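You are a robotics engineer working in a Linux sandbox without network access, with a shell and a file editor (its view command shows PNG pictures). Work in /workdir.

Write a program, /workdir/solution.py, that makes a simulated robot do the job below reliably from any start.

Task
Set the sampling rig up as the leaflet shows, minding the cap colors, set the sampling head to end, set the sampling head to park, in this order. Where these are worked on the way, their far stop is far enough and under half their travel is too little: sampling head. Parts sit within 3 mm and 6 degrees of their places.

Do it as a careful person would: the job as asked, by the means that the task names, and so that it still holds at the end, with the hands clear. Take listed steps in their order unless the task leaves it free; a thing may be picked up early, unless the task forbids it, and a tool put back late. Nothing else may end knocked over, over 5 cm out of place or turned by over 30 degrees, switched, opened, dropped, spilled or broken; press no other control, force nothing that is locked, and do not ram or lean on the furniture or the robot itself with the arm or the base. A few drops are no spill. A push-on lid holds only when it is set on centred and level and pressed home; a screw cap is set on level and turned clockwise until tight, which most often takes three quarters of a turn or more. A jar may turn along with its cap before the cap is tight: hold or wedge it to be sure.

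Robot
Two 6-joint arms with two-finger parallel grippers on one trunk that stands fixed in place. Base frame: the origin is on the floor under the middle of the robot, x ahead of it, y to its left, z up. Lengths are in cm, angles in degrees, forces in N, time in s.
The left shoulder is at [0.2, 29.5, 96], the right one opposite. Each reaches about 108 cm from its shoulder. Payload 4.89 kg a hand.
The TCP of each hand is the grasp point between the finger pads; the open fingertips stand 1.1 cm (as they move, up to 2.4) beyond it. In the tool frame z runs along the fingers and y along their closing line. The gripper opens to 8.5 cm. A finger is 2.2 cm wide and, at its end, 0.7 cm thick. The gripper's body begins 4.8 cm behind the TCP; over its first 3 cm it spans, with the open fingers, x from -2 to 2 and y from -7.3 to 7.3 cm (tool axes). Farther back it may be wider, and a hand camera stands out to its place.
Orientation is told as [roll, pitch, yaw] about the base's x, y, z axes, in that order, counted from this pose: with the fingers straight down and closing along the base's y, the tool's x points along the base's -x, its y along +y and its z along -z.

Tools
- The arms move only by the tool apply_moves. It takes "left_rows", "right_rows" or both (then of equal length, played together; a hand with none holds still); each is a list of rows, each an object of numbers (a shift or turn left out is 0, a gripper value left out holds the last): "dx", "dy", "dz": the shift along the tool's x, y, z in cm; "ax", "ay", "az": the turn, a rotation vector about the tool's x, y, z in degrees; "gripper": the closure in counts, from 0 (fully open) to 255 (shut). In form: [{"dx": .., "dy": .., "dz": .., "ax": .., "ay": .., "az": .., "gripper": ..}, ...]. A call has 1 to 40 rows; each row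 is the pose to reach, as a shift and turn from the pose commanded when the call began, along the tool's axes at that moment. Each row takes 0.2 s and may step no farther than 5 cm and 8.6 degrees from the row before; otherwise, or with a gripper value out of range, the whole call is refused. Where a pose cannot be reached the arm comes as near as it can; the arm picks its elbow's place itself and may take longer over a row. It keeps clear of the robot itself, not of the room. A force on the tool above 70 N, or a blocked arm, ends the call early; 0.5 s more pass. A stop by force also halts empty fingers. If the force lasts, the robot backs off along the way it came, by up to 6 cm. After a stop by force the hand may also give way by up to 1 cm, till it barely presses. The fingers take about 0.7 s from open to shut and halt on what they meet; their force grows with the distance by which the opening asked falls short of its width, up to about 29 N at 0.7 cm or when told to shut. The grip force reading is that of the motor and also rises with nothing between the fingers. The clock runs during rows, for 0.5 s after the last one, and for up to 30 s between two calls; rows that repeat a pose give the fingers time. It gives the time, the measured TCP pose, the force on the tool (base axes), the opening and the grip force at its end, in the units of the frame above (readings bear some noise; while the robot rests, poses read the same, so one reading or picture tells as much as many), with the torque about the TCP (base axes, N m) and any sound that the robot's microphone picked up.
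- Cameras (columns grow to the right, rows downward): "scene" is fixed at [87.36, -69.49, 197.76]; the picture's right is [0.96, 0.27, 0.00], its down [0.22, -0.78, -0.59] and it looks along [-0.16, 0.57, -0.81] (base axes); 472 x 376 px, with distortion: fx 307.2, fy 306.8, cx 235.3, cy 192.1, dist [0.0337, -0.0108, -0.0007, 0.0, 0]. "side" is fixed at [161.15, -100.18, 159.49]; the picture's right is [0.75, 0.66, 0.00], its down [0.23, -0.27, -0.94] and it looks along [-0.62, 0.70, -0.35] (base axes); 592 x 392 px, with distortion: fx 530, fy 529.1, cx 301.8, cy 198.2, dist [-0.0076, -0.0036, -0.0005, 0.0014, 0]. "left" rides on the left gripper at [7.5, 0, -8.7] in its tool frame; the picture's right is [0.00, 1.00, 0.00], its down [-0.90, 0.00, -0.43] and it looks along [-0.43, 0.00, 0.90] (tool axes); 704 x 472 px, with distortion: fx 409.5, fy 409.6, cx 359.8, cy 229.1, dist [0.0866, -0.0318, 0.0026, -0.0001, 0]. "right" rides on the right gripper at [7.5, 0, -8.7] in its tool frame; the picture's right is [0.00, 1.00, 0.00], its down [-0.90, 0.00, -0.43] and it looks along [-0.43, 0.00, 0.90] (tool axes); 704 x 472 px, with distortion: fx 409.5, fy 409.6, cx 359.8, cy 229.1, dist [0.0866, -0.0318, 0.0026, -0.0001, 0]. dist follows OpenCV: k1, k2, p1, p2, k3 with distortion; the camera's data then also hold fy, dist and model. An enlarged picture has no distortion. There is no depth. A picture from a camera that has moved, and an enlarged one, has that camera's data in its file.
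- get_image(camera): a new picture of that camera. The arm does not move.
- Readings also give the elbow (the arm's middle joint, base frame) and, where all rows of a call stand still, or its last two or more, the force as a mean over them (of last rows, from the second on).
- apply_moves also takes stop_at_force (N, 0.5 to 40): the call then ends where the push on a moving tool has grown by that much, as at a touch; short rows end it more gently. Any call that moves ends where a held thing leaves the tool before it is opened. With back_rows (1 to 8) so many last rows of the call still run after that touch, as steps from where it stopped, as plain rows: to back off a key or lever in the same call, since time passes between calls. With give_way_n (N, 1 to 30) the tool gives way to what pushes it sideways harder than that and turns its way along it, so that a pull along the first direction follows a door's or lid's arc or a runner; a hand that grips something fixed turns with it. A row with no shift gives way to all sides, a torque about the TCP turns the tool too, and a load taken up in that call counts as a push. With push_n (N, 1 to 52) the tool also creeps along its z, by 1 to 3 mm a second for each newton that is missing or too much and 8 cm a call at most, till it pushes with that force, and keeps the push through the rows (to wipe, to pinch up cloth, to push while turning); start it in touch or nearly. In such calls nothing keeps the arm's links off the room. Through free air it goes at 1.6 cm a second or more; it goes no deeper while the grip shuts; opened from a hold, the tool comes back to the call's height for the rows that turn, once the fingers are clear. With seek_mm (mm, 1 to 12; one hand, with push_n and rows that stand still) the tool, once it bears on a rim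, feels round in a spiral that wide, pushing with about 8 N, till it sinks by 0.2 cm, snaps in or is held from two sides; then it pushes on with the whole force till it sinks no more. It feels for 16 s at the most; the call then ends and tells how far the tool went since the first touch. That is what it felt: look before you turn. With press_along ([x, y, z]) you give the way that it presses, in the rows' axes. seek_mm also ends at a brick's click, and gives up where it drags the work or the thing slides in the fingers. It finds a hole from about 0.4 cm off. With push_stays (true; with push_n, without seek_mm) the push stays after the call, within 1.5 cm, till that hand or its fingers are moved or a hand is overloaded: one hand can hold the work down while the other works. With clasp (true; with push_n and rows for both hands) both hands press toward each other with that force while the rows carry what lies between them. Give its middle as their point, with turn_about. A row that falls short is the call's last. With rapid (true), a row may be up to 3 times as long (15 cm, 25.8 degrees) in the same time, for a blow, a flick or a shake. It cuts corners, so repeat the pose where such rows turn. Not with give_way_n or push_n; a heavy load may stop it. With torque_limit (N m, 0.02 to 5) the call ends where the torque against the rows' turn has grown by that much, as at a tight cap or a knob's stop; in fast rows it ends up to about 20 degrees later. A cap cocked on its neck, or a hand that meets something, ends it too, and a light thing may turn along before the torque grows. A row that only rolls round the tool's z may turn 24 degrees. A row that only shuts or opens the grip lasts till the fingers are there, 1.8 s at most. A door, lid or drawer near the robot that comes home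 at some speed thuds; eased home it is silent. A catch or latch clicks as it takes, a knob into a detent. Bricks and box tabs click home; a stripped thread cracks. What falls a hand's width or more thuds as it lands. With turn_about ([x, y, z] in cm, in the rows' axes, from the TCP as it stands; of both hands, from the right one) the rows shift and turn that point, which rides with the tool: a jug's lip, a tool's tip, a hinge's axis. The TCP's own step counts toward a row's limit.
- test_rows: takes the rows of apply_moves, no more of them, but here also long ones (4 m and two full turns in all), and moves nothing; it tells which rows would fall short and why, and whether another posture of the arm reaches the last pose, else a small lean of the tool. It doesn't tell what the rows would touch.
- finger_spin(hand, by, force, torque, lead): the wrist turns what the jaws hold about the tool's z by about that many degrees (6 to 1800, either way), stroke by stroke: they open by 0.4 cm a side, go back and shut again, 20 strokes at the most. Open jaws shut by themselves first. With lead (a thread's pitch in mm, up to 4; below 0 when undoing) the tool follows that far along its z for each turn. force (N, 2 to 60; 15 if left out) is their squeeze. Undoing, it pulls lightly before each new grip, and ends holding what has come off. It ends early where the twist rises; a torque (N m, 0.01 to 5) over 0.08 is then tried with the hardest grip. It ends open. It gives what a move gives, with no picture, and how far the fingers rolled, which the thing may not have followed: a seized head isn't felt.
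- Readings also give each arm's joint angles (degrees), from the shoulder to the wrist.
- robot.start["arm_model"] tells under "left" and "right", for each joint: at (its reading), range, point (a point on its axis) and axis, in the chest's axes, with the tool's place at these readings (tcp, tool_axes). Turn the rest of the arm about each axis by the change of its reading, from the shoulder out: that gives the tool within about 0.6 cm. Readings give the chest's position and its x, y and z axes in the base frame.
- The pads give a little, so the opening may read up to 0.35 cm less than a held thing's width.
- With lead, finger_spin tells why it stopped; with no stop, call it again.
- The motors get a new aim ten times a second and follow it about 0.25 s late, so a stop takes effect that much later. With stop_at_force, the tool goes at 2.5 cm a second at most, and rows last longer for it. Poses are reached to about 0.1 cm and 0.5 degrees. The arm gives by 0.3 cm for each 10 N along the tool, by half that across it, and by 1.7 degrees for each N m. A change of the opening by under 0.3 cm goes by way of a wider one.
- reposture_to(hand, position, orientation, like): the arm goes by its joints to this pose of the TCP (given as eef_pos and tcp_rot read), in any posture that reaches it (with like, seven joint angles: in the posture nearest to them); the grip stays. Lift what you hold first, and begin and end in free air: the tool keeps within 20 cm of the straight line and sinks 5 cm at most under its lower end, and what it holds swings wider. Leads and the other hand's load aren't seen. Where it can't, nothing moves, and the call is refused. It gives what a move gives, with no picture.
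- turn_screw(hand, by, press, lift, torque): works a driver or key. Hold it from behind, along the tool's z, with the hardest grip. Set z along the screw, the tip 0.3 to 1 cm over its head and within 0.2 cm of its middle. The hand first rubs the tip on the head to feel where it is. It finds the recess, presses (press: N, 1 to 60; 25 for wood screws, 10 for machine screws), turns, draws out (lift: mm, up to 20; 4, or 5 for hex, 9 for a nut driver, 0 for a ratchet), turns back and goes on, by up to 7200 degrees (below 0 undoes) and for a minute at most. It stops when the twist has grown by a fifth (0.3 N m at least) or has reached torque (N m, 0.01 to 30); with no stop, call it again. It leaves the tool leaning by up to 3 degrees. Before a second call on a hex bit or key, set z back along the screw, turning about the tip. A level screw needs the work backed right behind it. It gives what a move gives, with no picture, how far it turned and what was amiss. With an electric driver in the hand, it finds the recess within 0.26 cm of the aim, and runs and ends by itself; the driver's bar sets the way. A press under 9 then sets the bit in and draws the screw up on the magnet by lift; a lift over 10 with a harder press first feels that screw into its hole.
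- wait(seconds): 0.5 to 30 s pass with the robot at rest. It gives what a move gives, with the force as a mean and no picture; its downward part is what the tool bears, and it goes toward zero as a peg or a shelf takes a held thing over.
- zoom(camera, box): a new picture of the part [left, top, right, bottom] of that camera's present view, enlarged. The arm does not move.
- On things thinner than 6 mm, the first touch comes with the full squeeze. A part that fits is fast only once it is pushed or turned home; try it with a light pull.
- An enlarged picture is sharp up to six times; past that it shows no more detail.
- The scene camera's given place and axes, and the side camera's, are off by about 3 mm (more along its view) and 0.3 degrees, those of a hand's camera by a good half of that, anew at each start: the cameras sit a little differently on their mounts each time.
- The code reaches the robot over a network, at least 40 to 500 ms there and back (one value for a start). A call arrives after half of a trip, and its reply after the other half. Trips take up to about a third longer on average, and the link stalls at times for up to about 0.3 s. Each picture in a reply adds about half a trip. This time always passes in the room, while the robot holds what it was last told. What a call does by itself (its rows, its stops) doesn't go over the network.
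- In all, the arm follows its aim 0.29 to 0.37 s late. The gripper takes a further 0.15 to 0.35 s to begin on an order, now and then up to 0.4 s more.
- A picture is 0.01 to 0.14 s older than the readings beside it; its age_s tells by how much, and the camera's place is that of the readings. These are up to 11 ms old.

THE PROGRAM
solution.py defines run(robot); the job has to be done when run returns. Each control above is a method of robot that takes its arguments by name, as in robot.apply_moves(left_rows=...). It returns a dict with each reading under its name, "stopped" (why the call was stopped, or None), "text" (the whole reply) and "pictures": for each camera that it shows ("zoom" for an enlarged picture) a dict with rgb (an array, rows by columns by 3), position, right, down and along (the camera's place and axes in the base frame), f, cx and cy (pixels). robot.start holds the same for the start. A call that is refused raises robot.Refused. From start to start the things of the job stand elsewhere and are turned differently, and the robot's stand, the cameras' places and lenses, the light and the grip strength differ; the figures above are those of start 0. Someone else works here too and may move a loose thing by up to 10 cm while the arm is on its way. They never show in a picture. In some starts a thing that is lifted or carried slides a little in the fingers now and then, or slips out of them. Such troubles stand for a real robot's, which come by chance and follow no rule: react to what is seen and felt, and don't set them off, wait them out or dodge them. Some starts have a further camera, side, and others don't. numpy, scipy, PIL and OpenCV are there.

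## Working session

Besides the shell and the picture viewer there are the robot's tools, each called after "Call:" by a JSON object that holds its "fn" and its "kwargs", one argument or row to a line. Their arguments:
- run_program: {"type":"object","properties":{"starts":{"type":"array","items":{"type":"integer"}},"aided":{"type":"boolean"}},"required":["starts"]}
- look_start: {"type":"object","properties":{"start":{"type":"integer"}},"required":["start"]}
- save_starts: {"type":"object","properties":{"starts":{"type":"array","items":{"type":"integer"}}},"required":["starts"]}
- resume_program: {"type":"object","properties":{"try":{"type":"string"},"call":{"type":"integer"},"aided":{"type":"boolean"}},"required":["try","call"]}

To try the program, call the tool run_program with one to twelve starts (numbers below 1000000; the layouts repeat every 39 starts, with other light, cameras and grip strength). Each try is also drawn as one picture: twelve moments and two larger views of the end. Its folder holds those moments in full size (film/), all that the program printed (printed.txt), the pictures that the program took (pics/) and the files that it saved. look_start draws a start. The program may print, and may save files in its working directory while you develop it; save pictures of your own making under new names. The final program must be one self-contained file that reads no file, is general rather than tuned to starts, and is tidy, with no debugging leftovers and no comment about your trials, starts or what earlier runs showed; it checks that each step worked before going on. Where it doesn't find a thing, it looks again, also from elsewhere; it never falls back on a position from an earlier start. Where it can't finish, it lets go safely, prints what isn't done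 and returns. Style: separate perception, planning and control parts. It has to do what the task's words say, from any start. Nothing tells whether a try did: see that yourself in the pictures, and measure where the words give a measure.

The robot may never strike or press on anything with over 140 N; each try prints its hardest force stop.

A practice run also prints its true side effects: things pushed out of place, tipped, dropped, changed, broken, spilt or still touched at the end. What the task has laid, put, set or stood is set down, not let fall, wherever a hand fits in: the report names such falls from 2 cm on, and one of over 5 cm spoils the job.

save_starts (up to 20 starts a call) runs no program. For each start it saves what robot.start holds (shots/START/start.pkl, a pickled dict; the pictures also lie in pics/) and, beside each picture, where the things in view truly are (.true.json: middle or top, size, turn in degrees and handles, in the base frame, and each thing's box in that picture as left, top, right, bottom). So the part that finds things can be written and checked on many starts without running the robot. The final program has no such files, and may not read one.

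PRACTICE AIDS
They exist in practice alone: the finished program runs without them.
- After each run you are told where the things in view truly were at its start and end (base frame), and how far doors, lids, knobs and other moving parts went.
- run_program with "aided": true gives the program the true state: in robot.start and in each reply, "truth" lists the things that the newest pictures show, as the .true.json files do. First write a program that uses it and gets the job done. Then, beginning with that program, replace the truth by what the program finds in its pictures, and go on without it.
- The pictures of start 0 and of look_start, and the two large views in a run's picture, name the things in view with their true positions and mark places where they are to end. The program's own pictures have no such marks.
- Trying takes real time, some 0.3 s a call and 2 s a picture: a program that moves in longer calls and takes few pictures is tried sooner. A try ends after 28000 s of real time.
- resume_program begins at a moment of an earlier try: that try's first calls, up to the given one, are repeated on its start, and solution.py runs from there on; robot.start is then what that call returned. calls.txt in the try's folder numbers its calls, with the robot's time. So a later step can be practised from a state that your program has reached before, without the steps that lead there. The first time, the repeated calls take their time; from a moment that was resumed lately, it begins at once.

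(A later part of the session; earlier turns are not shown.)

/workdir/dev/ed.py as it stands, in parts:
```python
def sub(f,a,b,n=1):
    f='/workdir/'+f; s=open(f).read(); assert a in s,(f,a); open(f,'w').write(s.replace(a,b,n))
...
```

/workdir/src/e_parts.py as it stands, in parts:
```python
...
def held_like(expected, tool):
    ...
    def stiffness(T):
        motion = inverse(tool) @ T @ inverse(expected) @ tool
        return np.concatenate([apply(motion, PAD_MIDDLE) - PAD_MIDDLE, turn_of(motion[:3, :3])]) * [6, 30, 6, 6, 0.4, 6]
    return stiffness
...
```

```bash
cd /workdir; cat src/h_arm.py src/i_scout.py
```

```text
from g_moves import *  # build: drop

# =====================================================================================
# Control: the arms
# =====================================================================================

TIGHT = 1.0
ASTRAY = 0.6


class Trouble(Exception):
    """A step that did not work out."""


class NoWay(Trouble):
    """A motion that could not be planned; nothing has moved."""


class Arm:
    """Moves one hand along given poses. aim: the pose last commanded, as far as the readings tell it."""

    def __init__(self, robot, side):
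        self.robot, self.side = robot, side
        self.kinematics = Kinematics(robot.start, side)
        self.mount_error = np.zeros(6)
        self.lens = View(robot.start["pictures"][side], side)
        self.note(robot.start)
        self.aim, self.readings = self.T, 1

    def note(self, reply):
        side = self.side
        tilt = Rotation.from_euler("xyz", reply[f"{side}_tcp_rot"], degrees=True).as_matrix()
        self.T = pose(reply[f"{side}_eef_pos"], tilt @ TOOL_DOWN)
        self.gap = reply[f"{side}_finger_gap"]
        self.force = np.array(reply.get(f"{side}_mean force", reply[f"{side}_wrist_force"]), float)
        self.stopped = reply["stopped"]

    def command(self, poses, gap=None, **options):
        """One call of apply_moves through the poses. Returns how far (cm) from the last one the hand ended."""
        local = inverse(self.aim) @ np.asarray(poses)
        rows = [dict(zip(("dx", "dy", "dz", "ax", "ay", "az"), map(float, [*T[:3, 3], *turn_of(T[:3, :3])])))
                for T in local]
        if gap is not None:
            rows[0]["gripper"] = int(np.clip(round(255 * (1 - gap / FULL_GAP)), 0, 255))
        try:
            self.note(self.robot.apply_moves(**{f"{self.side}_rows": rows}, **options))
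        except self.robot.Refused as refusal:
            raise Trouble(f"a move was refused ({refusal})") from refusal
        error = inverse(poses[-1]) @ self.T
        step = np.concatenate([error[:3, 3], turn_of(error[:3, :3])])
        miss = max(np.linalg.norm(step[:3]), 0.3 * np.linalg.norm(step[3:]))
        if self.stopped or "push_n" in options:
            self.aim, self.readings = self.T, 0
        elif self.readings and miss < ASTRAY and np.linalg.norm(self.force) > 5:
            self.aim = poses[-1]
        else:
            self.readings = self.readings + 1 if miss < ASTRAY else 1
            self.aim = nudged(poses[-1], max(1 / self.readings, 0.1) * step)
        return miss

    def follow(self, path, pace=1.0, gap=None, corrections=2):
        """Runs along a path at a pace (one, or one for each of its steps), easing in and out, and lets the arm settle."""
        path = np.concatenate([self.aim[None], path[1:]])
        turns = Rotation.from_matrix(path[:, :3, :3])
        effort = np.maximum(np.linalg.norm(np.diff(path[:, :3, 3], axis=0), axis=1) / 4.0,
                            np.degrees((turns[1:] * turns[:-1].inv()).magnitude()) / 7.5)
        run = np.concatenate([[0], np.cumsum(effort / pace + 1e-9)])
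        ramp = np.array([0.25, 0.6])
        strides = np.concatenate([ramp, np.ones(max(int(np.ceil(run[-1] - 2 * ramp.sum())), 0)), ramp[::-1]])
        at = np.minimum(np.cumsum(strides) / strides.sum() * run[-1], run[-1])
        poses = pose(np.column_stack([np.interp(at, run, path[:, k, 3]) for k in range(3)]),
                     Slerp(run, turns)(at).as_matrix())
        poses = np.concatenate([poses, poses[-1:]])
        while len(poses):
            swung = np.linalg.norm(turn_of(self.aim[:3, :3].T @ poses[:, :3, :3]), axis=1) > 160
            count = min(40, int(np.argmax(swung)) if swung.any() else len(poses))
            miss = self.command(poses[:count], gap)
            if self.stopped or miss > (2.0 if corrections else ASTRAY):
                raise Trouble(f"the {self.side} arm was held up on its way ({self.stopped or 'it fell short'})")
            if miss > ASTRAY:
                return self.follow(np.concatenate([self.aim[None], poses[count - 1:]]), np.min(pace), None, corrections - 1)
            poses, gap = poses[count:], None

    def move(self, T, pace):
        self.follow(line(self.aim, T), pace)

    def feel(self, goals, force, speed):
        """Goes straight from pose to pose (speed in cm/s) till something is touched. Tells whether something was."""
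        legs = [line(a, b, 0.2 * speed, speed)[1:] for a, b in zip([self.aim, *goals], goals)]
        poses = np.concatenate(legs + [goals[-1:]])
        for first in range(0, len(poses), 40):
            if self.command(poses[first:first + 40], stop_at_force=force) > ASTRAY or self.stopped:
                return True
        return False

    def press_down(self, rows, **options):
        """Presses straight down with a set force for so many rows."""
        self.command([self.aim] * rows, press_along=[float(v) for v in -self.aim[2, :3]], **options)

    def set_gap(self, gap, rise=0.0):
        self.command([shifted(self.aim, rise * UP)] * 2, gap)

    def picture(self, target=None, width=None):
        """A picture from this hand; with a target, enlarged so that it spans that width (cm) there."""
        if target is None:
            picture = self.robot.get_image(camera=self.side)["pictures"][self.side]
        else:
            self.lens.T = self.T @ CAMERA_MOUNT
            half = self.lens.size / 2 * np.clip(width * self.lens.scale_at(target) / self.lens.size[0], 1 / 6, 0.95)
            middle = np.clip(self.lens.project(target), half, self.lens.size - half)
            edges = [int(round(v)) for v in (*(middle - half), *(middle + half))]
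            picture = self.robot.zoom(camera=self.side, box=edges)["pictures"]["zoom"]
        view = View(picture, self.side, self.gap)
        view.T = nudged(view.reported, self.mount_error)
        return view


class Workcell:
    """Both arms, of which one works while the other waits aside. load: the part in hand and its pose in tool axes."""

    def __init__(self, robot):
        self.arms = {side: Arm(robot, side) for side in OTHER}
        self.usable = list(self.arms)
        self.world = self.arm = self.load = None

    @property
    def planner(self):
        return Planner({side: self.arms[side].kinematics for side in self.usable}, self.world)

    def carried(self):
        """The part in hand, with its pose brought up to date; None if the hand is empty."""
        if self.load is None:
            return None
        part, held = self.load
        part.T = self.arm.T @ held
        return part

    def space(self, arm, gap=None):
        if self.world is None:
            return Space(arm.kinematics, ROBOT_SOLIDS)
        if self.load is None or arm is not self.arm:
            return Space(arm.kinematics, self.world.solids(), (arm.gap, gap) if gap else (arm.gap,))
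        part, held = self.load
        return Space(arm.kinematics, self.world.solids(part), (arm.gap,), carry_balls(held, load_balls(part.kind)))

    def go(self, T, gap=None):
        """Takes the working hand to a pose, setting its opening on the way."""
        space = self.space(self.arm, gap)
        for margin in (2.5, 1.5, 0.6):
            path = space.route(self.arm.aim, T, BENCH_HEIGHT + PLATE_HEIGHT, margin)
            if path is not None:
                return self.travel(path, space.hand_room(path, 6.0), gap)
        raise NoWay(f"the {self.arm.side} arm found no free way")

    def travel(self, path, room, gap):
        """Runs along a path, the slower the less room there is; where it is tight, by touch."""
        room = np.minimum(room[1:], room[:-1])
        pace = np.clip(ndimage.minimum_filter1d(room, 5) / 5, 0.3, 1.0 if self.load is None else 0.75)
        for tight, steps in itertools.groupby(range(len(room)), lambda k: room[k] < TIGHT):
            steps = np.array(list(steps))
            if not tight:
                self.arm.follow(path[steps[0]:steps[-1] + 2], pace[steps], gap)
                gap = None
            elif self.arm.feel(path[steps + 1], 10.0, 2.5):
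                behind = path[:steps[-1] + 2]
                nearest = np.argmin(np.linalg.norm(behind[:, :3, 3] - self.arm.T[:3, 3], axis=1))
                self.arm.move(behind[max(nearest - 1, 0)], 0.2)
                raise Trouble(f"the {self.arm.side} arm touched something on its way")
        if gap is not None:
            self.arm.set_gap(gap)

    def park(self):
        if self.arm is not None:
            outward = 55 if self.arm.side == "left" else -55
            self.go(pose(self.arm.kinematics.base * [1, 1, 0] + 38 * heading(outward) + 134 * UP, turn(outward * UP) @ TOOL_DOWN))
            self.arm = None

    def use(self, side):
        if self.arm is not self.arms[side]:
            self.park()
            self.arm = self.arms[side]
        return self.arm

    def make_ready(self):
        """Draws each hand out from under its shoulder and parks it."""
        for side in self.arms:
            arm = self.use(side)
            out = (arm.T[:3, 3] - arm.kinematics.base) * [1, 1, 0]
            if np.linalg.norm(out) < 33:
                arm.move(shifted(arm.aim, 33 * unit(out) - out), 1.0)
        self.park()

    def go_to_any(self, options):
        """Goes to the first of these (side, tool pose) that there is a way to. Tells whether there was one."""
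        for side, T in options:
            self.use(side)
            try:
                self.go(T)
                return True
            except NoWay:
                continue
        return False
from h_arm import *  # build: drop

# =====================================================================================
# Control: taking the pictures that keep the world up to date
# =====================================================================================

SEARCH_ORDER = ["block", "syringe", "rinse vial", "rinse vial", "orange cup", "cream cup"] + [f"{c} vial" for c in CAP_COLOURS]
SEARCH_AREA = box("area", (-15, 24), (-24, 60), (0, 14))
SURVEYS = ([(1, -13, 36, 5), (1, -13, 36, 32), (1, 2, 36, 28), (1, 2, 36, 5), (-7, 24, 36, 5), (-7, 24, 36, 30)],
           [(x, y, 27, tilt) for x, y in ((-6, -15), (8, -15), (8, 4), (-6, 4), (-6, 22), (-6, 40)) for tilt in (12, 38)],
           [(x, y, 32, tilt) for x, y in ((4, 50), (4, 34), (4, 18), (16, 4), (16, -14), (0, -6)) for tilt in (20, 45)])


class Scout:
    """Finds the rig and the parts, and looks again wherever something has changed."""

    def __init__(self, cell):
        self.cell = cell
        self.lost_at, self.likely = [], []
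        self.chance = np.random.default_rng(0)

    @property
    def world(self):
        return self.cell.world

    def face(self, points, distance, tilt, earlier=(), sides=None, without=()):
        """Brings a hand's camera to face the points. Tells whether that could be done."""
        cell, options = self.cell, []
        for side in sides or cell.usable:
            arm = cell.arms[side]
            found = viewpoints(cell.space(arm), arm.aim, np.atleast_2d(points), self.world.occluders(*without), distance, tilt, earlier)
            options += [(cost + 1.5 * (arm is not cell.arm), side, T) for cost, T in found]
        return cell.go_to_any(option[1:] for option in sorted(options, key=lambda option: option[0]))

    def find_rig(self):
        """Finds the stage and the board from above, from further places if need be."""
        views = []
        for looks in ({"left": (5, 45), "right": (5, -30)}, {"right": (-12, 20, -50), "left": (-15, 25, 60)}):
            for side, azimuths in looks.items():
                eye = np.array([38.0 + len(views) // 4 * 6, 18.0 if side == "left" else -22.0, 142.0])
                for azimuth in azimuths:
                    target = 72 * heading(azimuth) + BENCH_HEIGHT * UP
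                    sight = target - eye
                    T = tool_poses_facing(target, [np.linalg.norm(sight)], [angle_between(sight, -UP)], [azimuth_of(sight)])[0]
                    if self.cell.go_to_any([(side, T)]):
                        views.append(self.cell.arm.picture())
            stage = find_stage(views)
            board = None if stage is None else find_board(views, stage)
            if board is not None:
                self.cell.world = World(stage, board)
                return views
        raise Trouble("the stage and the parts board were not found")

    def calibrate(self, overview):
        """Fits the stage and the mounts of both hand cameras to close views of the stage."""
        cell, world, views = self.cell, self.world, []
        world.parts = [Part(UNSURVEYED, world.board)]
        for side in sorted(cell.arms, key=lambda side: cell.arms[side] is not cell.arm):
            own = []
            for y, distance, tilt in ((-6, 38, 10), (-8, 25, 8), (-3, 27, 45), (-9, 27, 45), (2, 24, 25)):
                if self.face(apply(world.stage, lattice([-6, 2], [y - 6, y + 6], [0.5])[:, :3]), distance, tilt, own, [side], world.parts):
                    own.append(cell.arm.picture())
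            views += own
            if len(own) < 3:
                cell.usable.remove(side)
        fit = fit_stage(views + overview, world.stage, (0.6, 0.3, 0.15, 0.1), {side: np.zeros(6) for side in cell.arms})
        if fit.features < 15 or not cell.usable:
            raise Trouble("the stage could not be made out closely")
        for side, error in fit.mounts.items():
            cell.arms[side].mount_error = error
        world.stage = fit.T
        world.board = fit_board(views + overview, shifted(world.board, (fit.T[2, 3] - PLATE_HEIGHT - world.board[2, 3]) * UP), (0.4, 0.2))

    def read_leaflet(self, panel):
        """The colours in a panel of the leaflet, from the PARK side on."""
        cell, leaflet = self.cell, self.world.leaflet
        target, options = apply(leaflet, panel.middle), []
        tools = tool_poses_facing(target, [30, 36, 44, 52], [60, 50, 40], azimuth_of(leaflet[:3, 0]) + np.arange(-45, 46, 15))
        for side in cell.usable:
            space = cell.space(cell.arms[side])
            for T in tools[(space.arm_room(tools) > 0.5) & (space.hand_room(tools, 4.0) > 3)]:
                sight = (T @ CAMERA_MOUNT)[:3, 3] - target
                options.append((np.linalg.norm(sight) + 0.5 * angle_between(sight, leaflet[:3, 2]), side, T))
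        options = [option[1:] for option in sorted(options, key=lambda option: option[0])]
        for first in range(0, min(len(options), 24), 6):
            if cell.go_to_any(options[first:first + 6]):
                colours = read_panel(cell.arm.picture(target, 22), leaflet, panel)
                if colours:
                    return colours
        raise Trouble("the leaflet could not be read")

    def find_head(self):
        """Measures where the head is on its rail."""
        world, views = self.world, []
        for distance, tilt in ((24, 15), (24, 40), (40, 10), (40, 35), (50, 20)):
            if self.face(apply(world.head, KNOB.corners()[40::8] + 0.1 * UP), distance, tilt, views):
                views.append(self.cell.arm.picture())
            travel = fit_head(views, world.stage) if len(views) > 1 else None
            if travel is not None:
                self.note_travel(0.0 if travel < 0.08 else min(travel, HEAD_TRAVEL))
                return
        raise Trouble("the head's knob was not found")

    def note_travel(self, travel):
        shift = (self.world.travel - travel) * self.world.stage[:3, 1]
        for part in self.world.riders() if travel != self.world.travel else ():
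            part.T, part.views = shifted(part.T, shift), []
        self.world.travel = travel

    def picture(self, focus):
        """A labelled picture from where the working hand is. Parts that it shows to be gone are given up as lost."""
        view, carried = label(self.cell.arm.picture(), focus), self.cell.carried()
        for part in list(self.world.parts):
            if part.kind is UNSURVEYED or part is carried:
                continue
            match, area, share = compare(part.kind, part.T, view, self.world.occluders(part))
            if area < 0.7 * part.kind.width**2 or view.scale_at(part.middle) < 9:
                continue
            if match > 0.4:
                part.views = sorted([view, *part.views], key=lambda v: -v.scale_at(part.middle))[:5]
            elif match < 0.15 and share > 0.6 and view.inside(view.project(part.middle), 40):
                self.lose(part)
        return view

    def lose(self, part):
        if part in self.world.parts:
            self.world.parts.remove(part)
            self.lost_at.append(part.middle)
            self.likely.append(part)

    def missing(self):
        names = list(SEARCH_ORDER)
        for part in self.world.parts:
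            if part.kind is not UNSURVEYED:
                names.remove(part.kind.name)
        return names

    def search(self, views, region):
        """Looks through some views for the missing parts."""
        world = self.world
        ballot, before = Ballot(views, region, world.surroundings()), len(world.parts)
        for name in self.missing():
            known = [part for part in world.parts if part.kind is not UNSURVEYED]
            likely = [part.T for part in self.likely if part.kind.name == name][-2:] + [world.sleeve().T] * (name == "syringe")
            occluders = world.occluders(*set(world.parts) - set(known))
            part = find_part(KINDS[name], ballot, occluders, world.board[2, 3], known, likely)
            if part:
                world.parts.append(part)
        found, world.parts = world.parts[before:], [part for part in world.parts if part.kind is not UNSURVEYED]
        for part in found:
            self.refit(part, part.views)

    def search_around(self, place):
        views, bench = [], self.world.board[2, 3]
        for tilt in (5, 32, 32):
            if self.face(place + circle(4, 0.5, count=6), 32, tilt, views):
                views.append(self.picture(place))
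        self.search(views, box("area", (-20, 20), (-20, 20), (0, max(place[2] + 8 - bench, 14))).carried(pose([*place[:2], bench])))

    def survey(self, looks, earlier):
        """Takes pictures of places on the bench, never twice quite alike, and searches them."""
        world, views = self.world, []
        for x, y, distance, tilt in looks + self.chance.uniform(-1, 1, np.shape(looks)) * [1.5, 1.5, 1, 4]:
            place = apply(world.board, [x, y, 2.0])
            unseen = [part for part in world.parts if part.kind is UNSURVEYED]
            if self.face(place + circle(7, 0, count=8), distance, tilt, (earlier + views)[-6:], without=unseen):
                views.append(self.picture(place))
        self.search(views, SEARCH_AREA.carried(world.board))
        return views

    def find_missing(self):
        """Looks where parts were lost, and then all over the bench, till it has every part."""
        for _ in range(len(SEARCH_ORDER)):
            if self.lost_at and self.missing():
                self.search_around(self.lost_at.pop())
        views = []
        for looks in SURVEYS:
            if self.missing():
                views = self.survey(looks, views)
        self.lost_at = []

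    def refit(self, part, views, level=None):
        """Fits a part to views anew, level if it seems to stand or lie on what is under it. Returns its worst match."""
        kind, occluders = part.kind, self.world.occluders(part)
        part.T = fit_part(kind, part.T, views, occluders, (0.4, 0.2))
        if level is None:
            level = self.world.sleeve().T[2, 3] if kind.name == "syringe" else self.world.level_under(part.middle)
        tilt, height = angle_between(part.T[:3, 2], UP), part.middle[2] - level
        if tilt < 6 and abs(height - kind.height / 2) < 0.17:
            part.T = fit_part(kind, part.T, views, occluders, (0.25, 0.2), standing_on(level))
        elif abs(tilt - 90) < 3 and abs(height - kind.width / 2) < 0.2 and kind.name not in ("block", "syringe"):
            part.T = fit_part(kind, part.T, views, occluders, (0.25, 0.2), lying_on(level, kind))
        return min(agreement(kind, part.T, [view], occluders)[0] or 1.0 for view in views)

    def study(self, part):
        """Measures a part and its neighbours from close by. Tells whether it was there."""
        views = []
        body = part.kind.sections[0].carried(part.T)
        points = np.vstack([body.corners()[::4 if body.round else 1], [part.middle] * 4])
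        for tilt in (12, 42):
            if self.face(points, 26 if part.kind.name == "block" else 21, tilt, views, without=[part]):
                views.append(self.picture(part.middle))
            if part not in self.world.parts:
                return False
        for other in self.world.parts:
            if other is not part and not other.seat and other.views and np.linalg.norm(other.middle - part.middle) < 12:
                self.refit(other, other.views)
        part.views = views if len(views) > 1 else part.views
        if self.refit(part, part.views) < 0.55:
            self.lose(part)
        return part in self.world.parts

    def confirm(self, part):
        """One more look from where the hand is. Tells whether all is still as it was measured."""
        before, count = part.middle, len(self.world.parts)
        view = self.picture(part.middle)
        if len(self.world.parts) < count:
            return False
        if self.refit(part, [view] + [v for v in part.views if v is not view][:2]) < 0.55:
            self.lose(part)
        return part in self.world.parts and np.linalg.norm(part.middle - before) < 0.3

    def look_in_hand(self):
        """Measures how the part in hand is held."""
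        (part, held), tool = self.cell.load, self.cell.arm.T
        expected = tool @ held
        view = self.picture(apply(expected, part.kind.middle))
        self.cell.load = part, inverse(tool) @ fit_held(part.kind, expected, tool, view)

    def inspect(self, parts):
        """Looks at seated parts from two sides; any that does not sit properly counts as loose again."""
        points = np.array([apply(part.T, part.kind.height * UP) for part in parts])
        views = []
        for tilt in (15, 42):
            if self.face(points, 22 + 0.5 * np.ptp(points, axis=0).max(), tilt, views, without=parts):
                views.append(self.picture(points.mean(axis=0)))
        if len(views) < 2:
            raise Trouble("the seated parts could not be looked over")
        for part in parts:
            if part in self.world.parts:
                part.views = views
                self.judge_seating(part)

    def judge_seating(self, part):
        """A part keeps its seat if it is measured there, or if its views match it there as well as anywhere."""
        seat, occluders = self.world.seat(part.seat), self.world.occluders(part)
        at_seat = agreement(part.kind, seat.T, part.views, occluders)[0]
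        self.refit(part, part.views, seat.T[2, 3])
        as_fitted = agreement(part.kind, part.T, part.views, occluders)[0]
        if max(at_seat, as_fitted) < 0.45:
            self.lose(part)
        elif sits_in(part, seat) or at_seat > max(as_fitted - 0.02, 0.7):
            part.T = seat.T
        else:
            part.seat = None
```

```bash
cd /workdir; cat src/j_handler.py src/k_job.py dev/spy.py dev/q3.py
```

```text
from i_scout import *  # build: drop

# =====================================================================================
# Control: picking, seating and sliding
# =====================================================================================


class Handler:
    """Carries out planned moves, checking each stage by sight and touch."""

    def __init__(self, cell, scout):
        self.cell, self.scout = cell, scout

    @property
    def world(self):
        return self.cell.world

    def holds(self, width):
        return width - 0.7 < self.cell.arm.gap < width + 0.35

    def let_go(self, opening, rise=0.0):
        """Opens the fingers and draws them back."""
        cell, arm = self.cell, self.cell.arm
        arm.set_gap(max(opening, arm.gap + 0.6), rise)
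        cell.load = None
        arm.move(backed_off(arm.aim), 0.4)

    def close_in(self, T, width, opening):
        """Comes to a tool pose by touch and shuts the fingers on something of this width."""
        arm = self.cell.arm
        arm.move(backed_off(T, 4.5), 0.3)
        if arm.feel([T], 6.0, 2.0) and np.linalg.norm(arm.T[:3, 3] - T[:3, 3]) > 0.2:
            problem = "the hand met something on its way in"
        else:
            arm.set_gap(0.0)
            if self.holds(width):
                return
            problem = f"the fingers shut to {arm.gap:.1f} cm instead of {width:.1f} cm"
        self.world.misses.append(T)
        self.let_go(opening)
        raise Trouble(problem)

    def pick_up(self, move):
        cell, part = self.cell, move.part
        arm, grasp = cell.use(move.side), inverse(part.T) @ move.pick
        cell.go(backed_off(move.pick), move.opening)
        if not self.scout.confirm(part):
            raise Trouble("something has been moved")
        self.close_in(part.T @ grasp, part.kind.width, move.opening)
        held = inverse(arm.T) @ part.T
        cell.load = part, centred(part.kind, held)
        part.seat, part.views = None, []
        arm.move(shifted(arm.aim, lift_for(part) * UP), 0.25)

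    def hover(self, seat, place):
        """Brings the part in hand over its seat, allowing for how it is held. Returns the tool pose that seats it."""
        cell = self.cell
        for _ in range(4):
            part, held = cell.load
            place = cell.planner.placing(cell.arm.side, part, held, seat, place)
            if place is None:
                raise Trouble(f"the {part.kind.name} cannot be seated as it is held")
            cell.go(shifted(place, (seat.depth + OVER_RIM) * UP))
            self.scout.look_in_hand()
            ends = np.outer([0, part.kind.height], UP)
            if np.linalg.norm(apply(cell.load[1], ends) - apply(held, ends), axis=1).max() < 0.3:
                return seating(seat.T, place, cell.load[1], part.kind)
        raise Trouble(f"the {part.kind.name} does not keep still in the hand")

    def lower(self, seat, place):
        """Lowers the part in hand till it bears, and works it in if it catches. Tells whether it is then in."""
        arm = self.cell.arm

        def left():
            return arm.T[2, 3] - place[2, 3]

        arm.move(shifted(place, (seat.depth + 0.6) * UP), 0.3)
        if not arm.feel([shifted(place, -1.0 * UP)], 3.0, 0.6 if seat.depth < 4 else 1.0):
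            return False
        if not seat.depth:
            return left() < 0.6
        for way in (dict(push_n=7.0, give_way_n=1.5), dict(push_n=8.0, seek_mm=4.0)):
            if left() < 0.27 or left() > min(seat.depth + 0.25, 9.0):
                break
            arm.press_down(2 if "seek_mm" in way else 5 + int(left() / 0.32), **way)
        return left() < np.clip(0.45 * seat.depth, 0.35, 1.5)

    def release(self, seat):
        """Lets go of the part in hand at a seat."""
        part = self.cell.carried()
        part.T, part.seat = frame_along(seat.T[:3, 3], seat.T[:3, 2], part.T[:3, 0]), seat.name
        self.let_go(part.kind.width + PLAY + 0.1, 0.12)
        self.scout.picture(part.middle)

    def put_down(self, seat, place):
        cell, arm = self.cell, self.cell.arm
        for attempt in range(3):
            place = self.hover(seat, place)
            if self.lower(seat, place):
                return self.release(seat)
            arm.move(shifted(arm.aim, (place[2, 3] + seat.depth + OVER_RIM - arm.aim[2, 3]) * UP), 0.25)
        self.world.misses.append(place)
        raise Trouble(f"the {cell.carried().kind.name} does not go in")

    def has_slipped_out(self):
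        """Tells whether the part has left the hand; if so, it is to be looked for below."""
        cell, part = self.cell, self.cell.carried()
        cell.arm.set_gap(0.0)
        if self.holds(part.kind.width):
            return False
        cell.load = None
        part.T = shifted(part.T, (self.world.level_under(part.middle) + 1 - part.middle[2]) * UP)
        self.scout.lose(part)
        cell.arm.set_gap(part.kind.width + 1.5)
        return True

    def set_down_as_held(self):
        """Lowers the part in hand onto the nearest free place as it is, till it touches, and lets go."""
        cell, part = self.cell, self.cell.carried()
        for seat in cell.planner.resting_places(part, part.T[:3, :3], part.middle, 8):
            place = seat.T @ inverse(cell.load[1])
            if cell.go_to_any([(cell.arm.side, shifted(place, 2 * UP))]):
                if cell.arm.feel([shifted(place, -2 * UP)], 3.0, 0.8):
                    return self.release(seat)
        raise Trouble(f"there is no free place for the {part.kind.name}")

    def empty_hand(self):
        """After trouble: sets down whatever is still in the hand, properly if that can be done."""
        cell = self.cell
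        for attempt in range(5):
            try:
                if cell.load is None or self.has_slipped_out():
                    return
                part, held = cell.carried(), cell.load[1]
                stops = cell.planner.passing_places(part, part.middle) if attempt < 2 else []
                places = ((stop, cell.planner.placing(cell.arm.side, part, held, stop, cell.arm.T)) for stop in stops)
                stop, place = next(((stop, place) for stop, place in places if place is not None), (None, None))
                return self.put_down(stop, place) if stop else self.set_down_as_held()
            except Trouble as trouble:
                print(f"Setting down again: {trouble}.")
        raise Trouble("the part in hand could not be set down")

    def carry_out(self, move):
        self.pick_up(move)
        self.put_down(move.seat, move.place)
        if move.seat.T[2, 3] + move.seat.depth > self.world.head[2, 3] - 1:
            self.scout.find_head()

    def draw_head(self, goal):
        """Takes the head by its knob as far toward an end of the rail as one grip can, feeling for the stop."""
        cell, world = self.cell, self.world
        way = np.sign(goal - HEAD_TRAVEL / 2)
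        plan = cell.planner.slide(goal + 0.6 * way)
        if plan is None:
            raise Trouble("the knob cannot be reached")
        side, grip, opening, reach = plan
        arm, start, along = cell.use(side), world.travel, -world.stage[:3, 1]
        cell.go(backed_off(grip), opening)
        self.close_in(grip, KNOB_KIND.width, opening)
        grip = arm.aim
        try:
            if way * (reach - start) > 2.5:
                arm.feel([shifted(grip, (reach - start - 2 * way) * along)], 12.0, 2.5)
            arm.feel([shifted(grip, (reach - start) * along)], 5.0, 0.6)
        finally:
            self.scout.note_travel(float(np.clip(start + dot(arm.T[:3, 3] - grip[:3, 3], along), 0, HEAD_TRAVEL)))
            self.let_go(opening)

    def slide_to(self, goal):
        """Slides the head to its stop at one end of the rail, and sees that it is there."""
        for _ in range(6):
            try:
                self.draw_head(goal)
            except Trouble as trouble:
                print(f"Sliding again: {trouble}.")
            self.scout.find_head()
            if abs(self.world.travel - goal) < 0.3:
                return
        raise Trouble("the head does not reach its stop")
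from j_handler import *  # build: drop

# =====================================================================================
# The job
# =====================================================================================

TASKS = ["set the sampling rig up", "set the head to END", "set the head to PARK"]
MOST_TRIES_FOR_A_SEAT = 12


class Job:
    """Sets the rig up step by step as the leaflet shows, and then runs the head to END and back to PARK."""

    def __init__(self, robot):
        self.cell = Workcell(robot)
        self.scout = Scout(self.cell)
        self.handler = Handler(self.cell, self.scout)
        self.steps, self.tries = [], Counter()
        self.undone = list(TASKS)

    @property
    def world(self):
        return self.cell.world

    def prepare(self):
        """Finds everything and turns the leaflet into steps, each of which names the kind of part for some seats."""
        self.cell.make_ready()
        self.scout.calibrate(self.scout.find_rig())
        self.scout.find_head()
        vials, cups = self.scout.read_leaflet(VIAL_PANEL), self.scout.read_leaflet(CUP_PANEL)
        self.steps = [{"block": "block"},
                      {f"well {k}": f"{colour} vial" for k, colour in enumerate(vials, 1)},
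                      {f"{ring} ring": f"{colour} cup" for ring, colour in zip(CUP_SEATS, cups)},
                      {"pocket 1": "rinse vial", "pocket 2": "rinse vial"},
                      {"hole": "syringe"}]
        self.scout.find_missing()

    def empty_seats(self, step):
        """The seats of a step that are not filled, once any part found at its seat has been counted in."""
        for name, kind in step.items():
            for part in self.world.parts:
                if part.kind.name == kind and not part.seat and sits_in(part, self.world.seat(name)):
                    part.seat, part.T = name, self.world.seat(name).T
        return {name: kind for name, kind in step.items() if not self.world.seated(name)}

    def advance(self, seats):
        """One move toward filling one of these seats: lying parts first, while there is most room at their seats."""
        options = [(self.tries[name] // 3, round(part.T[2, 2], 1), name, part) for name, kind in seats.items()
                   for part in self.world.parts if part.kind.name == kind and not part.seat]
        if self.scout.lost_at or not options:
            self.tries.update(dict.fromkeys(seats, 0.5 if options else 4))
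            return self.scout.find_missing()
        *_, name, part = min(options, key=lambda option: option[:3])
        self.tries[name] += 1
        if not self.scout.study(part) or self.scout.lost_at or sits_in(part, self.world.seat(name)):
            return None
        move = self.cell.planner.next_move(part, self.world.seat(name))
        if move is None:
            raise Trouble(f"no way to take the {part.kind.name}")
        if move.part is part or self.scout.study(move.part):
            self.handler.carry_out(move)
        return None

    def check(self, step):
        """Looks the parts of a step over. Tells whether all of them sit properly."""
        self.scout.inspect([self.world.seated(name) for name in step])
        return not self.empty_seats(step)

    def set_up(self):
        """Works at the first step that is not done, and looks each one over when it is, till all are."""
        checked = set()
        while len(checked) < len(self.steps):
            number, step = next((k, step) for k, step in enumerate(self.steps) if self.empty_seats(step) or k not in checked)
            checked.discard(number)
            seats = self.empty_seats(step)
            if any(self.tries[name] > MOST_TRIES_FOR_A_SEAT for name in seats):
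                raise Trouble(f"could not fill: {', '.join(seats)}")
            try:
                if seats:
                    self.advance(seats)
                elif self.check(step):
                    checked.add(number)
            except Trouble as trouble:
                print(f"Trying again: {trouble}.")
                self.tries.update(dict.fromkeys(step, 0.25))
                self.handler.empty_hand()

    def still_set_up(self):
        return all(not self.empty_seats(step) and self.check(step) for step in self.steps)

    def run(self):
        self.prepare()
        for _ in range(3):
            self.undone = list(TASKS)
            self.set_up()
            for goal in (HEAD_TRAVEL, 0.0):
                self.undone.pop(0)
                self.handler.slide_to(goal)
            if self.still_set_up():
                self.undone = []
                return
        self.undone = TASKS[:1]
        raise Trouble("the rig does not stay set up")

    def stand_down(self):
        """Leaves the hands empty and clear of the rig."""
        for action in (self.handler.empty_hand, self.cell.park):
            try:
                action()
            except Trouble as trouble:
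                print(f"While standing down: {trouble}.")


def run(robot):
    job = Job(robot)
    try:
        job.run()
        print("Done: the rig is set up, and its head has been at END and is back at PARK.")
    except Trouble as trouble:
        print(f"Stopped: {trouble}. Not done: {'; '.join(job.undone)}.")
    job.stand_down()
from k_job import *  # build: drop
import os, pickle, time, traceback
LIMIT, began = globals().get('LIMIT', 2400), time.time()
_run = run
np.set_printoptions(precision=2, suppress=True, linewidth=200)


def run(robot):
    log, notes, state = [], [], dict(job=None, t=0, n=0)

    def say(*a):
        notes.append(f"[{state['n']} {state['t']:.0f}s] " + " ".join(str(x) for x in a))
        open("notes.txt", "a").write(notes[-1] + "\n")

    class Spy:
        Refused, start = robot.Refused, robot.start

        def __getattr__(self, name):
            def call(**kw):
                if time.time() - began > LIMIT or os.path.exists("/workdir/STOP"):
                    raise RuntimeError("out of practice time")
                r = getattr(robot, name)(**kw)
                state["n"] += 1
                state["t"] = r.get("t", state["t"])
                state["truth"] = r.get("truth", [])
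                job = state["job"]
                cell = job.cell
                if name in ("zoom", "get_image"):
                    pic = dict(list(r["pictures"].values())[0])
                    rgb = pic.pop("rgb")
                    pic["png"] = cv2.imencode(".png", rgb, [cv2.IMWRITE_PNG_COMPRESSION, 1])[1]
                    w, arm = cell.world, cell.arms[kw["camera"]]
                    import sys
                    f, names = sys._getframe(), []
                    while f:
                        names.append(f.f_code.co_name)
                        f = f.f_back
                    tag = next((n for n in names[2:] if n not in ("picture",)), "")
                    log.append(dict(n=state["n"], tag=tag, side=arm.side, pic=pic, truth=r.get("truth", []), gap=arm.gap, tool=arm.T, mount=arm.mount_error,
                                    world=w and (w.stage, w.board, w.travel, [(p.kind.name, p.T, p.seat) for p in w.parts]),
                                    load=cell.load and (cell.load[0].kind.name, cell.load[1])))
                else:
                    side = "left" if "left_rows" in kw else "right" if "right_rows" in kw else cell.arm.side
                    log.append(dict(n=state["n"], tag=name, side=side, opts={k: v for k, v in kw.items() if "rows" not in k}, rows=len(kw.get(side + "_rows", [])),
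                                    reply={k: v for k, v in r.items() if k not in ("pictures",) and not k.startswith(OTHER[side])}))
                    if r["stopped"] and not kw.get("stop_at_force"):
                        say("STOPPED", r["stopped"])
                return r
            return call

    def true_of(part, T=None):
        words = {"rinse vial": "rinse", "cream cup": "cream", "orange cup": "orange", "block": "five-well", "syringe": "syringe"}
        word = words.get(part.kind.name, part.kind.name.split()[0] + "-capped scr")
        T = part.T if T is None else T
        middle = apply(T, part.kind.middle)
        c = [t for t in state.get("truth", []) if word in t["name"]]
        if not c:
            return ""
        t = min(c, key=lambda t: np.linalg.norm(middle - t["centre"]))
        return f"err {middle - t['centre']} tilt {angle_between(T[:3, 2], UP):.1f}/{t['tilt']}"

    Spy.say, Spy.true_of = staticmethod(say), staticmethod(true_of)

    def wrap_(cls, name, after):
        f = getattr(cls, name)

        def g(self, *a, **k):
            try:
                r = f(self, *a, **k)
            except Trouble as e:
                if not isinstance(e, NoWay) or name != "go":
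                    say(name, "raised", e)
                raise
            text = after(self, r, *a)
            if text is not None:
                say(name, text)
            return r
        setattr(cls, name, g)

    def tl(T):
        return round(angle_between(T[:3, 2], -UP))
    init = Job.__init__

    def init2(self, r):
        init(self, r)
        state["job"] = self
    Job.__init__ = init2
    wrap_(Scout, "calibrate", lambda s, r, *a: f"{s.world.stage[:3, 3]} {azimuth_of(s.world.stage[:3, 0]):.2f} {s.cell.usable}")
    wrap_(Scout, "find_head", lambda s, r: f"{s.world.travel:.2f}")
    wrap_(Scout, "search", lambda s, r, v, *a: f"{len(v)} views, missing {s.missing()}")
    wrap_(Scout, "lose", lambda s, r, p: f"{p.kind.name} {p.middle} {true_of(p)}")
    wrap_(Scout, "study", lambda s, r, p: None if r else f"{p.kind.name} {r} {true_of(p)}")
    wrap_(Scout, "confirm", lambda s, r, p: f"{p.kind.name} {r} {true_of(p)}")
    wrap_(Scout, "look_in_hand", lambda s, r: f"gap {s.cell.arm.gap} {true_of(s.cell.load[0], s.cell.arm.T @ s.cell.load[1])}")
    wrap_(Scout, "inspect", lambda s, r, ps: "; ".join(f"{p.kind.name} {p.seat} {true_of(p)}" for p in ps))
    wrap_(Planner, "next_move", lambda s, m, p, *a: f"{p.kind.name} " + (f"[{m.part.kind.name}] {m.side} tilts {tl(m.pick)}/{tl(m.place)} to {m.seat.name} cost {m.cost:.1f} open {m.opening:.1f}" if m else "none"))
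    wrap_(Planner, "slide", lambda s, m, *a: f"{m and (m[0], tl(m[1]), m[2:])}")
    wrap_(Handler, "close_in", lambda s, r, T, *a: f"gap {s.cell.arm.gap} off {s.cell.arm.T[:3, 3] - T[:3, 3]} F {s.cell.arm.force}")
    wrap_(Handler, "lower", lambda s, r, seat, T: f"{r} off {s.cell.arm.T[:3, 3] - T[:3, 3]} F {s.cell.arm.force} {s.cell.arm.stopped}")
    wrap_(Handler, "release", lambda s, r, seat: f"{seat.name}")
    wrap_(Arm, "press_down", lambda s, r, *a: f"{s.T[:3, 3]} F {s.force} {s.stopped}")
    for name in ("put_down", "hover", "pick_up", "slide_to", "empty_hand", "draw_head"):
        wrap_(Handler, name, lambda *a: None)
    try:
        _run(Spy())
    except Exception:
        traceback.print_exc()
        notes.append(traceback.format_exc())
    pickle.dump(log, open("log.pkl", "wb"))
    open("notes.txt", "w").write("\n".join(notes) + "\n")
    print(state["n"], "calls", sum("pic" in e for e in log), "pictures", round(time.process_time()), "s cpu", round(time.time() - began), "s real")
from label2 import *
for run in sys.argv[1:]:
    for e,parts,unk,stage,board,travel,d in frames(run):
        if not e['load'] or e['tag']=='release': continue
        k=KINDS[e['load'][0]]; N=e['tool']@e['load'][1]; v=label(view_of(e),mid(k.name,N))
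        T,m=fit_held(k,N,e['tool'],v); H=inverse(e['tool']); ends=np.outer([0,k.height],UP)
        t=min((t for t in e['truth'] if kind_of(t['name'])==k.name),key=lambda t:np.linalg.norm(t['centre']-mid(k.name,N)))
        print(run[-4:],e['n'],k.name[:7],'tl',round(angle_between(e['tool'][:3,2],-UP)),'m %.2f/%.2f'%(compare(k,N,v,[])[0],m),'foot,top',(apply(H@T,ends)-apply(H@N,ends)).ravel(),'piv %.1f'%turn_of((H@T@inverse(H@N))[:3,:3])[1],'true',H[:3,:3]@(t['centre']+d-mid(k.name,N)),t['tilt'])
```

```bash
cd /workdir/dev; cat ed.py label2.py; cat > /tmp/e.py <<'EOF'
from ed import *
sub('../src/e_parts.py', "* [6, 30, 6, 6, 0.4, 6]", "* [50, 100, 50, 20, 2.5, 20]")
EOF
sed -n 1,4p ed.py >/dev/null; PYTHONPATH=. python3 /tmp/e.py; git -C /workdir status >/dev/null 2>&1; ls /workdir/runs | grep -E "^01[2-6]"
```

```text
def sub(f,a,b,n=1):
    f='/workdir/'+f; s=open(f).read(); assert a in s,(f,a); open(f,'w').write(s.replace(a,b,n))
def between(f,a,b,new):
    f='/workdir/'+f; s=open(f).read(); i=s.index(a); j=s.index(b,i) if b else len(s); open(f,'w').write(s[:i]+new+s[j:])
"""Labels the pictures of spy logs."""
from lg import *
import label as LB
from label import render,scene_solids,items_of,IGN
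R0={int(f.split('start')[1].split('.')[0])%39:f[:-6] for f in glob.glob('/workdir/data/*.parts')}
def kind_of(n):
    if 'five-well' in n: return 'block'
    if 'screening' in n: return n.split('-')[0]+' vial'
    for w,k in (('rinse','rinse vial'),('cream','cream cup'),('orange w','orange cup'),('sampling syr','syringe')):
        if w in n: return k
def tiltof(T): return angle_between(T[:3,2],UP)
def mid(k,T): return apply(T,KINDS[k].middle)
def true_state(e,static,d,stage,later=()):
    """poses of the parts (calibrated frame), unknown spheres, travel"""
    parts,unk,travel=[],[],None
    w=[(k,T) for k,T,_ in e['world'][3]]
    for t in e['truth']:
        if t['name']=='sampling head': travel=t['now']
        k=kind_of(t['name'])
        if not k: continue
        c=np.array(t['centre'])+d; T=None
        if e['load'] and e['load'][0]==k:
            N=e['tool']@e['load'][1]
            if np.linalg.norm(mid(k,N)-c)<3:
                if np.linalg.norm(mid(k,N)-c)<.2 and abs(tiltof(N)-t['tilt'])<1.6: parts.append((k,shifted(N,.4*(c-mid(k,N))),True))
                else: unk.append((c,np.linalg.norm(t['size'])/2+.2))
                continue
        near=lambda L,tol:[T for kk,T in L if kk==k and np.linalg.norm(mid(k,T)-c)<tol and abs(tiltof(T)-t['tilt'])<2.5]
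        if near(static,.2) and (k!='block' or abs(wrap(2*(azimuth_of(near(static,.2)[0][:3,1])-t['yaw'])))<4): T=near(static,.2)[0]
        elif t['tilt']<=1:
            yaw=t['yaw']-90
            if k=='block' and abs(wrap(2*(yaw-azimuth_of(stage[:3,0]))))<2.2: yaw=azimuth_of(stage[:3,0])
            T=pose(c-KINDS[k].middle,turn(yaw*UP)); own=near(w+list(later),.13)
            if own and k!='block': T=shifted(T,.5*(mid(k,own[0])-c))
        elif k!='block' and near(w+list(later),.2): T=near(w+list(later),.2)[0]
        if T is None: unk.append((c,np.linalg.norm(t['size'])/2+.2))
        else: parts.append((k,T,False))
    return parts,unk,travel
def frames(run):
    L=rd(run); i=int(run.split('start')[1])%39; E=[e for e in L.values() if 'pic' in e and e['world'] and e['truth'] and e['tag'] not in('calibrate','read_leaflet')]
    if not E: return
    cal=pickle.load(open(R0[i]+'.cal','rb')); e0=cal['stage'][:3,3]-cal['true_stage'][:3,3]
    stage=E[-1]['world'][0]; d=stage[:3,3]-cal['true_stage'][:3,3]
    static=[(k,shifted(T,d-e0)) for k,T in pickle.load(open(R0[i]+'.parts','rb'))]; board=shifted(cal['true_board'],d)
    for j,e in enumerate(E):
        later=[(k,T) for f in E[j+1:j+4] for k,T,_ in f['world'][3]]
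        parts,unk,travel=true_state(e,static,d,stage,later)
        yield e,parts,unk,stage,board,(e['world'][2] if travel is None else travel),d
def labelled(e,parts,unk,stage,board,travel):
    v=view_of(e)
    items=items_of([p[:2] for p in parts])+[(box('plug',(13.3,14.5),(-13.7,-10.9),(0,.65)).carried(board),CLASSES.index('plug'))]+[(s,0) for s in scene_solids(stage,board,travel)]
    return v,render(v,items,unk)
if __name__=='__main__':
    ims=[]; seen_states={}
    for run in sys.argv[1:]:
        for f in glob.glob(f'/workdir/data/set/{run}_*'): os.remove(f)
        count=0; eyes=[]
        for e,parts,unk,stage,board,travel,d in frames(run):
            state=tuple(np.round([mid(k,T) for k,T,_ in sorted(parts,key=lambda p:p[0])]).ravel()); eye=e['tool']
            if any(s==state and np.linalg.norm(T-eye)<2 for s,T in eyes): continue
            eyes.append((state,eye))
            v,lab=labelled(e,parts,unk,stage,board,travel)
            if ((lab>0)&(lab<IGN)).sum()<1500 and e['n']%3: continue
            held=[v.scale_at(mid(k,T)) for k,T,h in parts if h]
            seen=[v.scale_at(mid(k,T)) for k,T,h in parts if v.inside(v.project(mid(k,T))) and (mid(k,T)-v.eye)@v.T[:3,2]>5]
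            LB.save(f"{run}_{'h' if held else 'n'}{e['n']}",v,lab,held[0] if held else np.median(seen) if seen else v.f/30); count+=1
        print(run,count,flush=True)
012_start0
013_start0
014_start0
014_start16
014_start29
014_start3
015_start0
015_start16
015_start18
015_start29
015_start3
015_start38
016_start0
016_start1
016_start2
016_start22
016_start4
016_start8Traceback (most recent call last):
  File "/tmp/e.py", line 2, in <module>
    sub('../src/e_parts.py', "* [6, 30, 6, 6, 0.4, 6]", "* [50, 100, 50, 20, 2.5, 20]")
    ~~~^^^^^^^^^^^^^^^^^^^^^^^^^^^^^^^^^^^^^^^^^^^^^^^^^^^^^^^^^^^^^^^^^^^^^^^^^^^^^^^^
  File "/workdir/dev/ed.py", line 2, in sub
    f='/workdir/'+f; s=open(f).read(); assert a in s,(f,a); open(f,'w').write(s.replace(a,b,n))
                       ~~~~^^^
FileNotFoundError: [Errno 2] No such file or directory: '/workdir/../src/e_parts.py'
```

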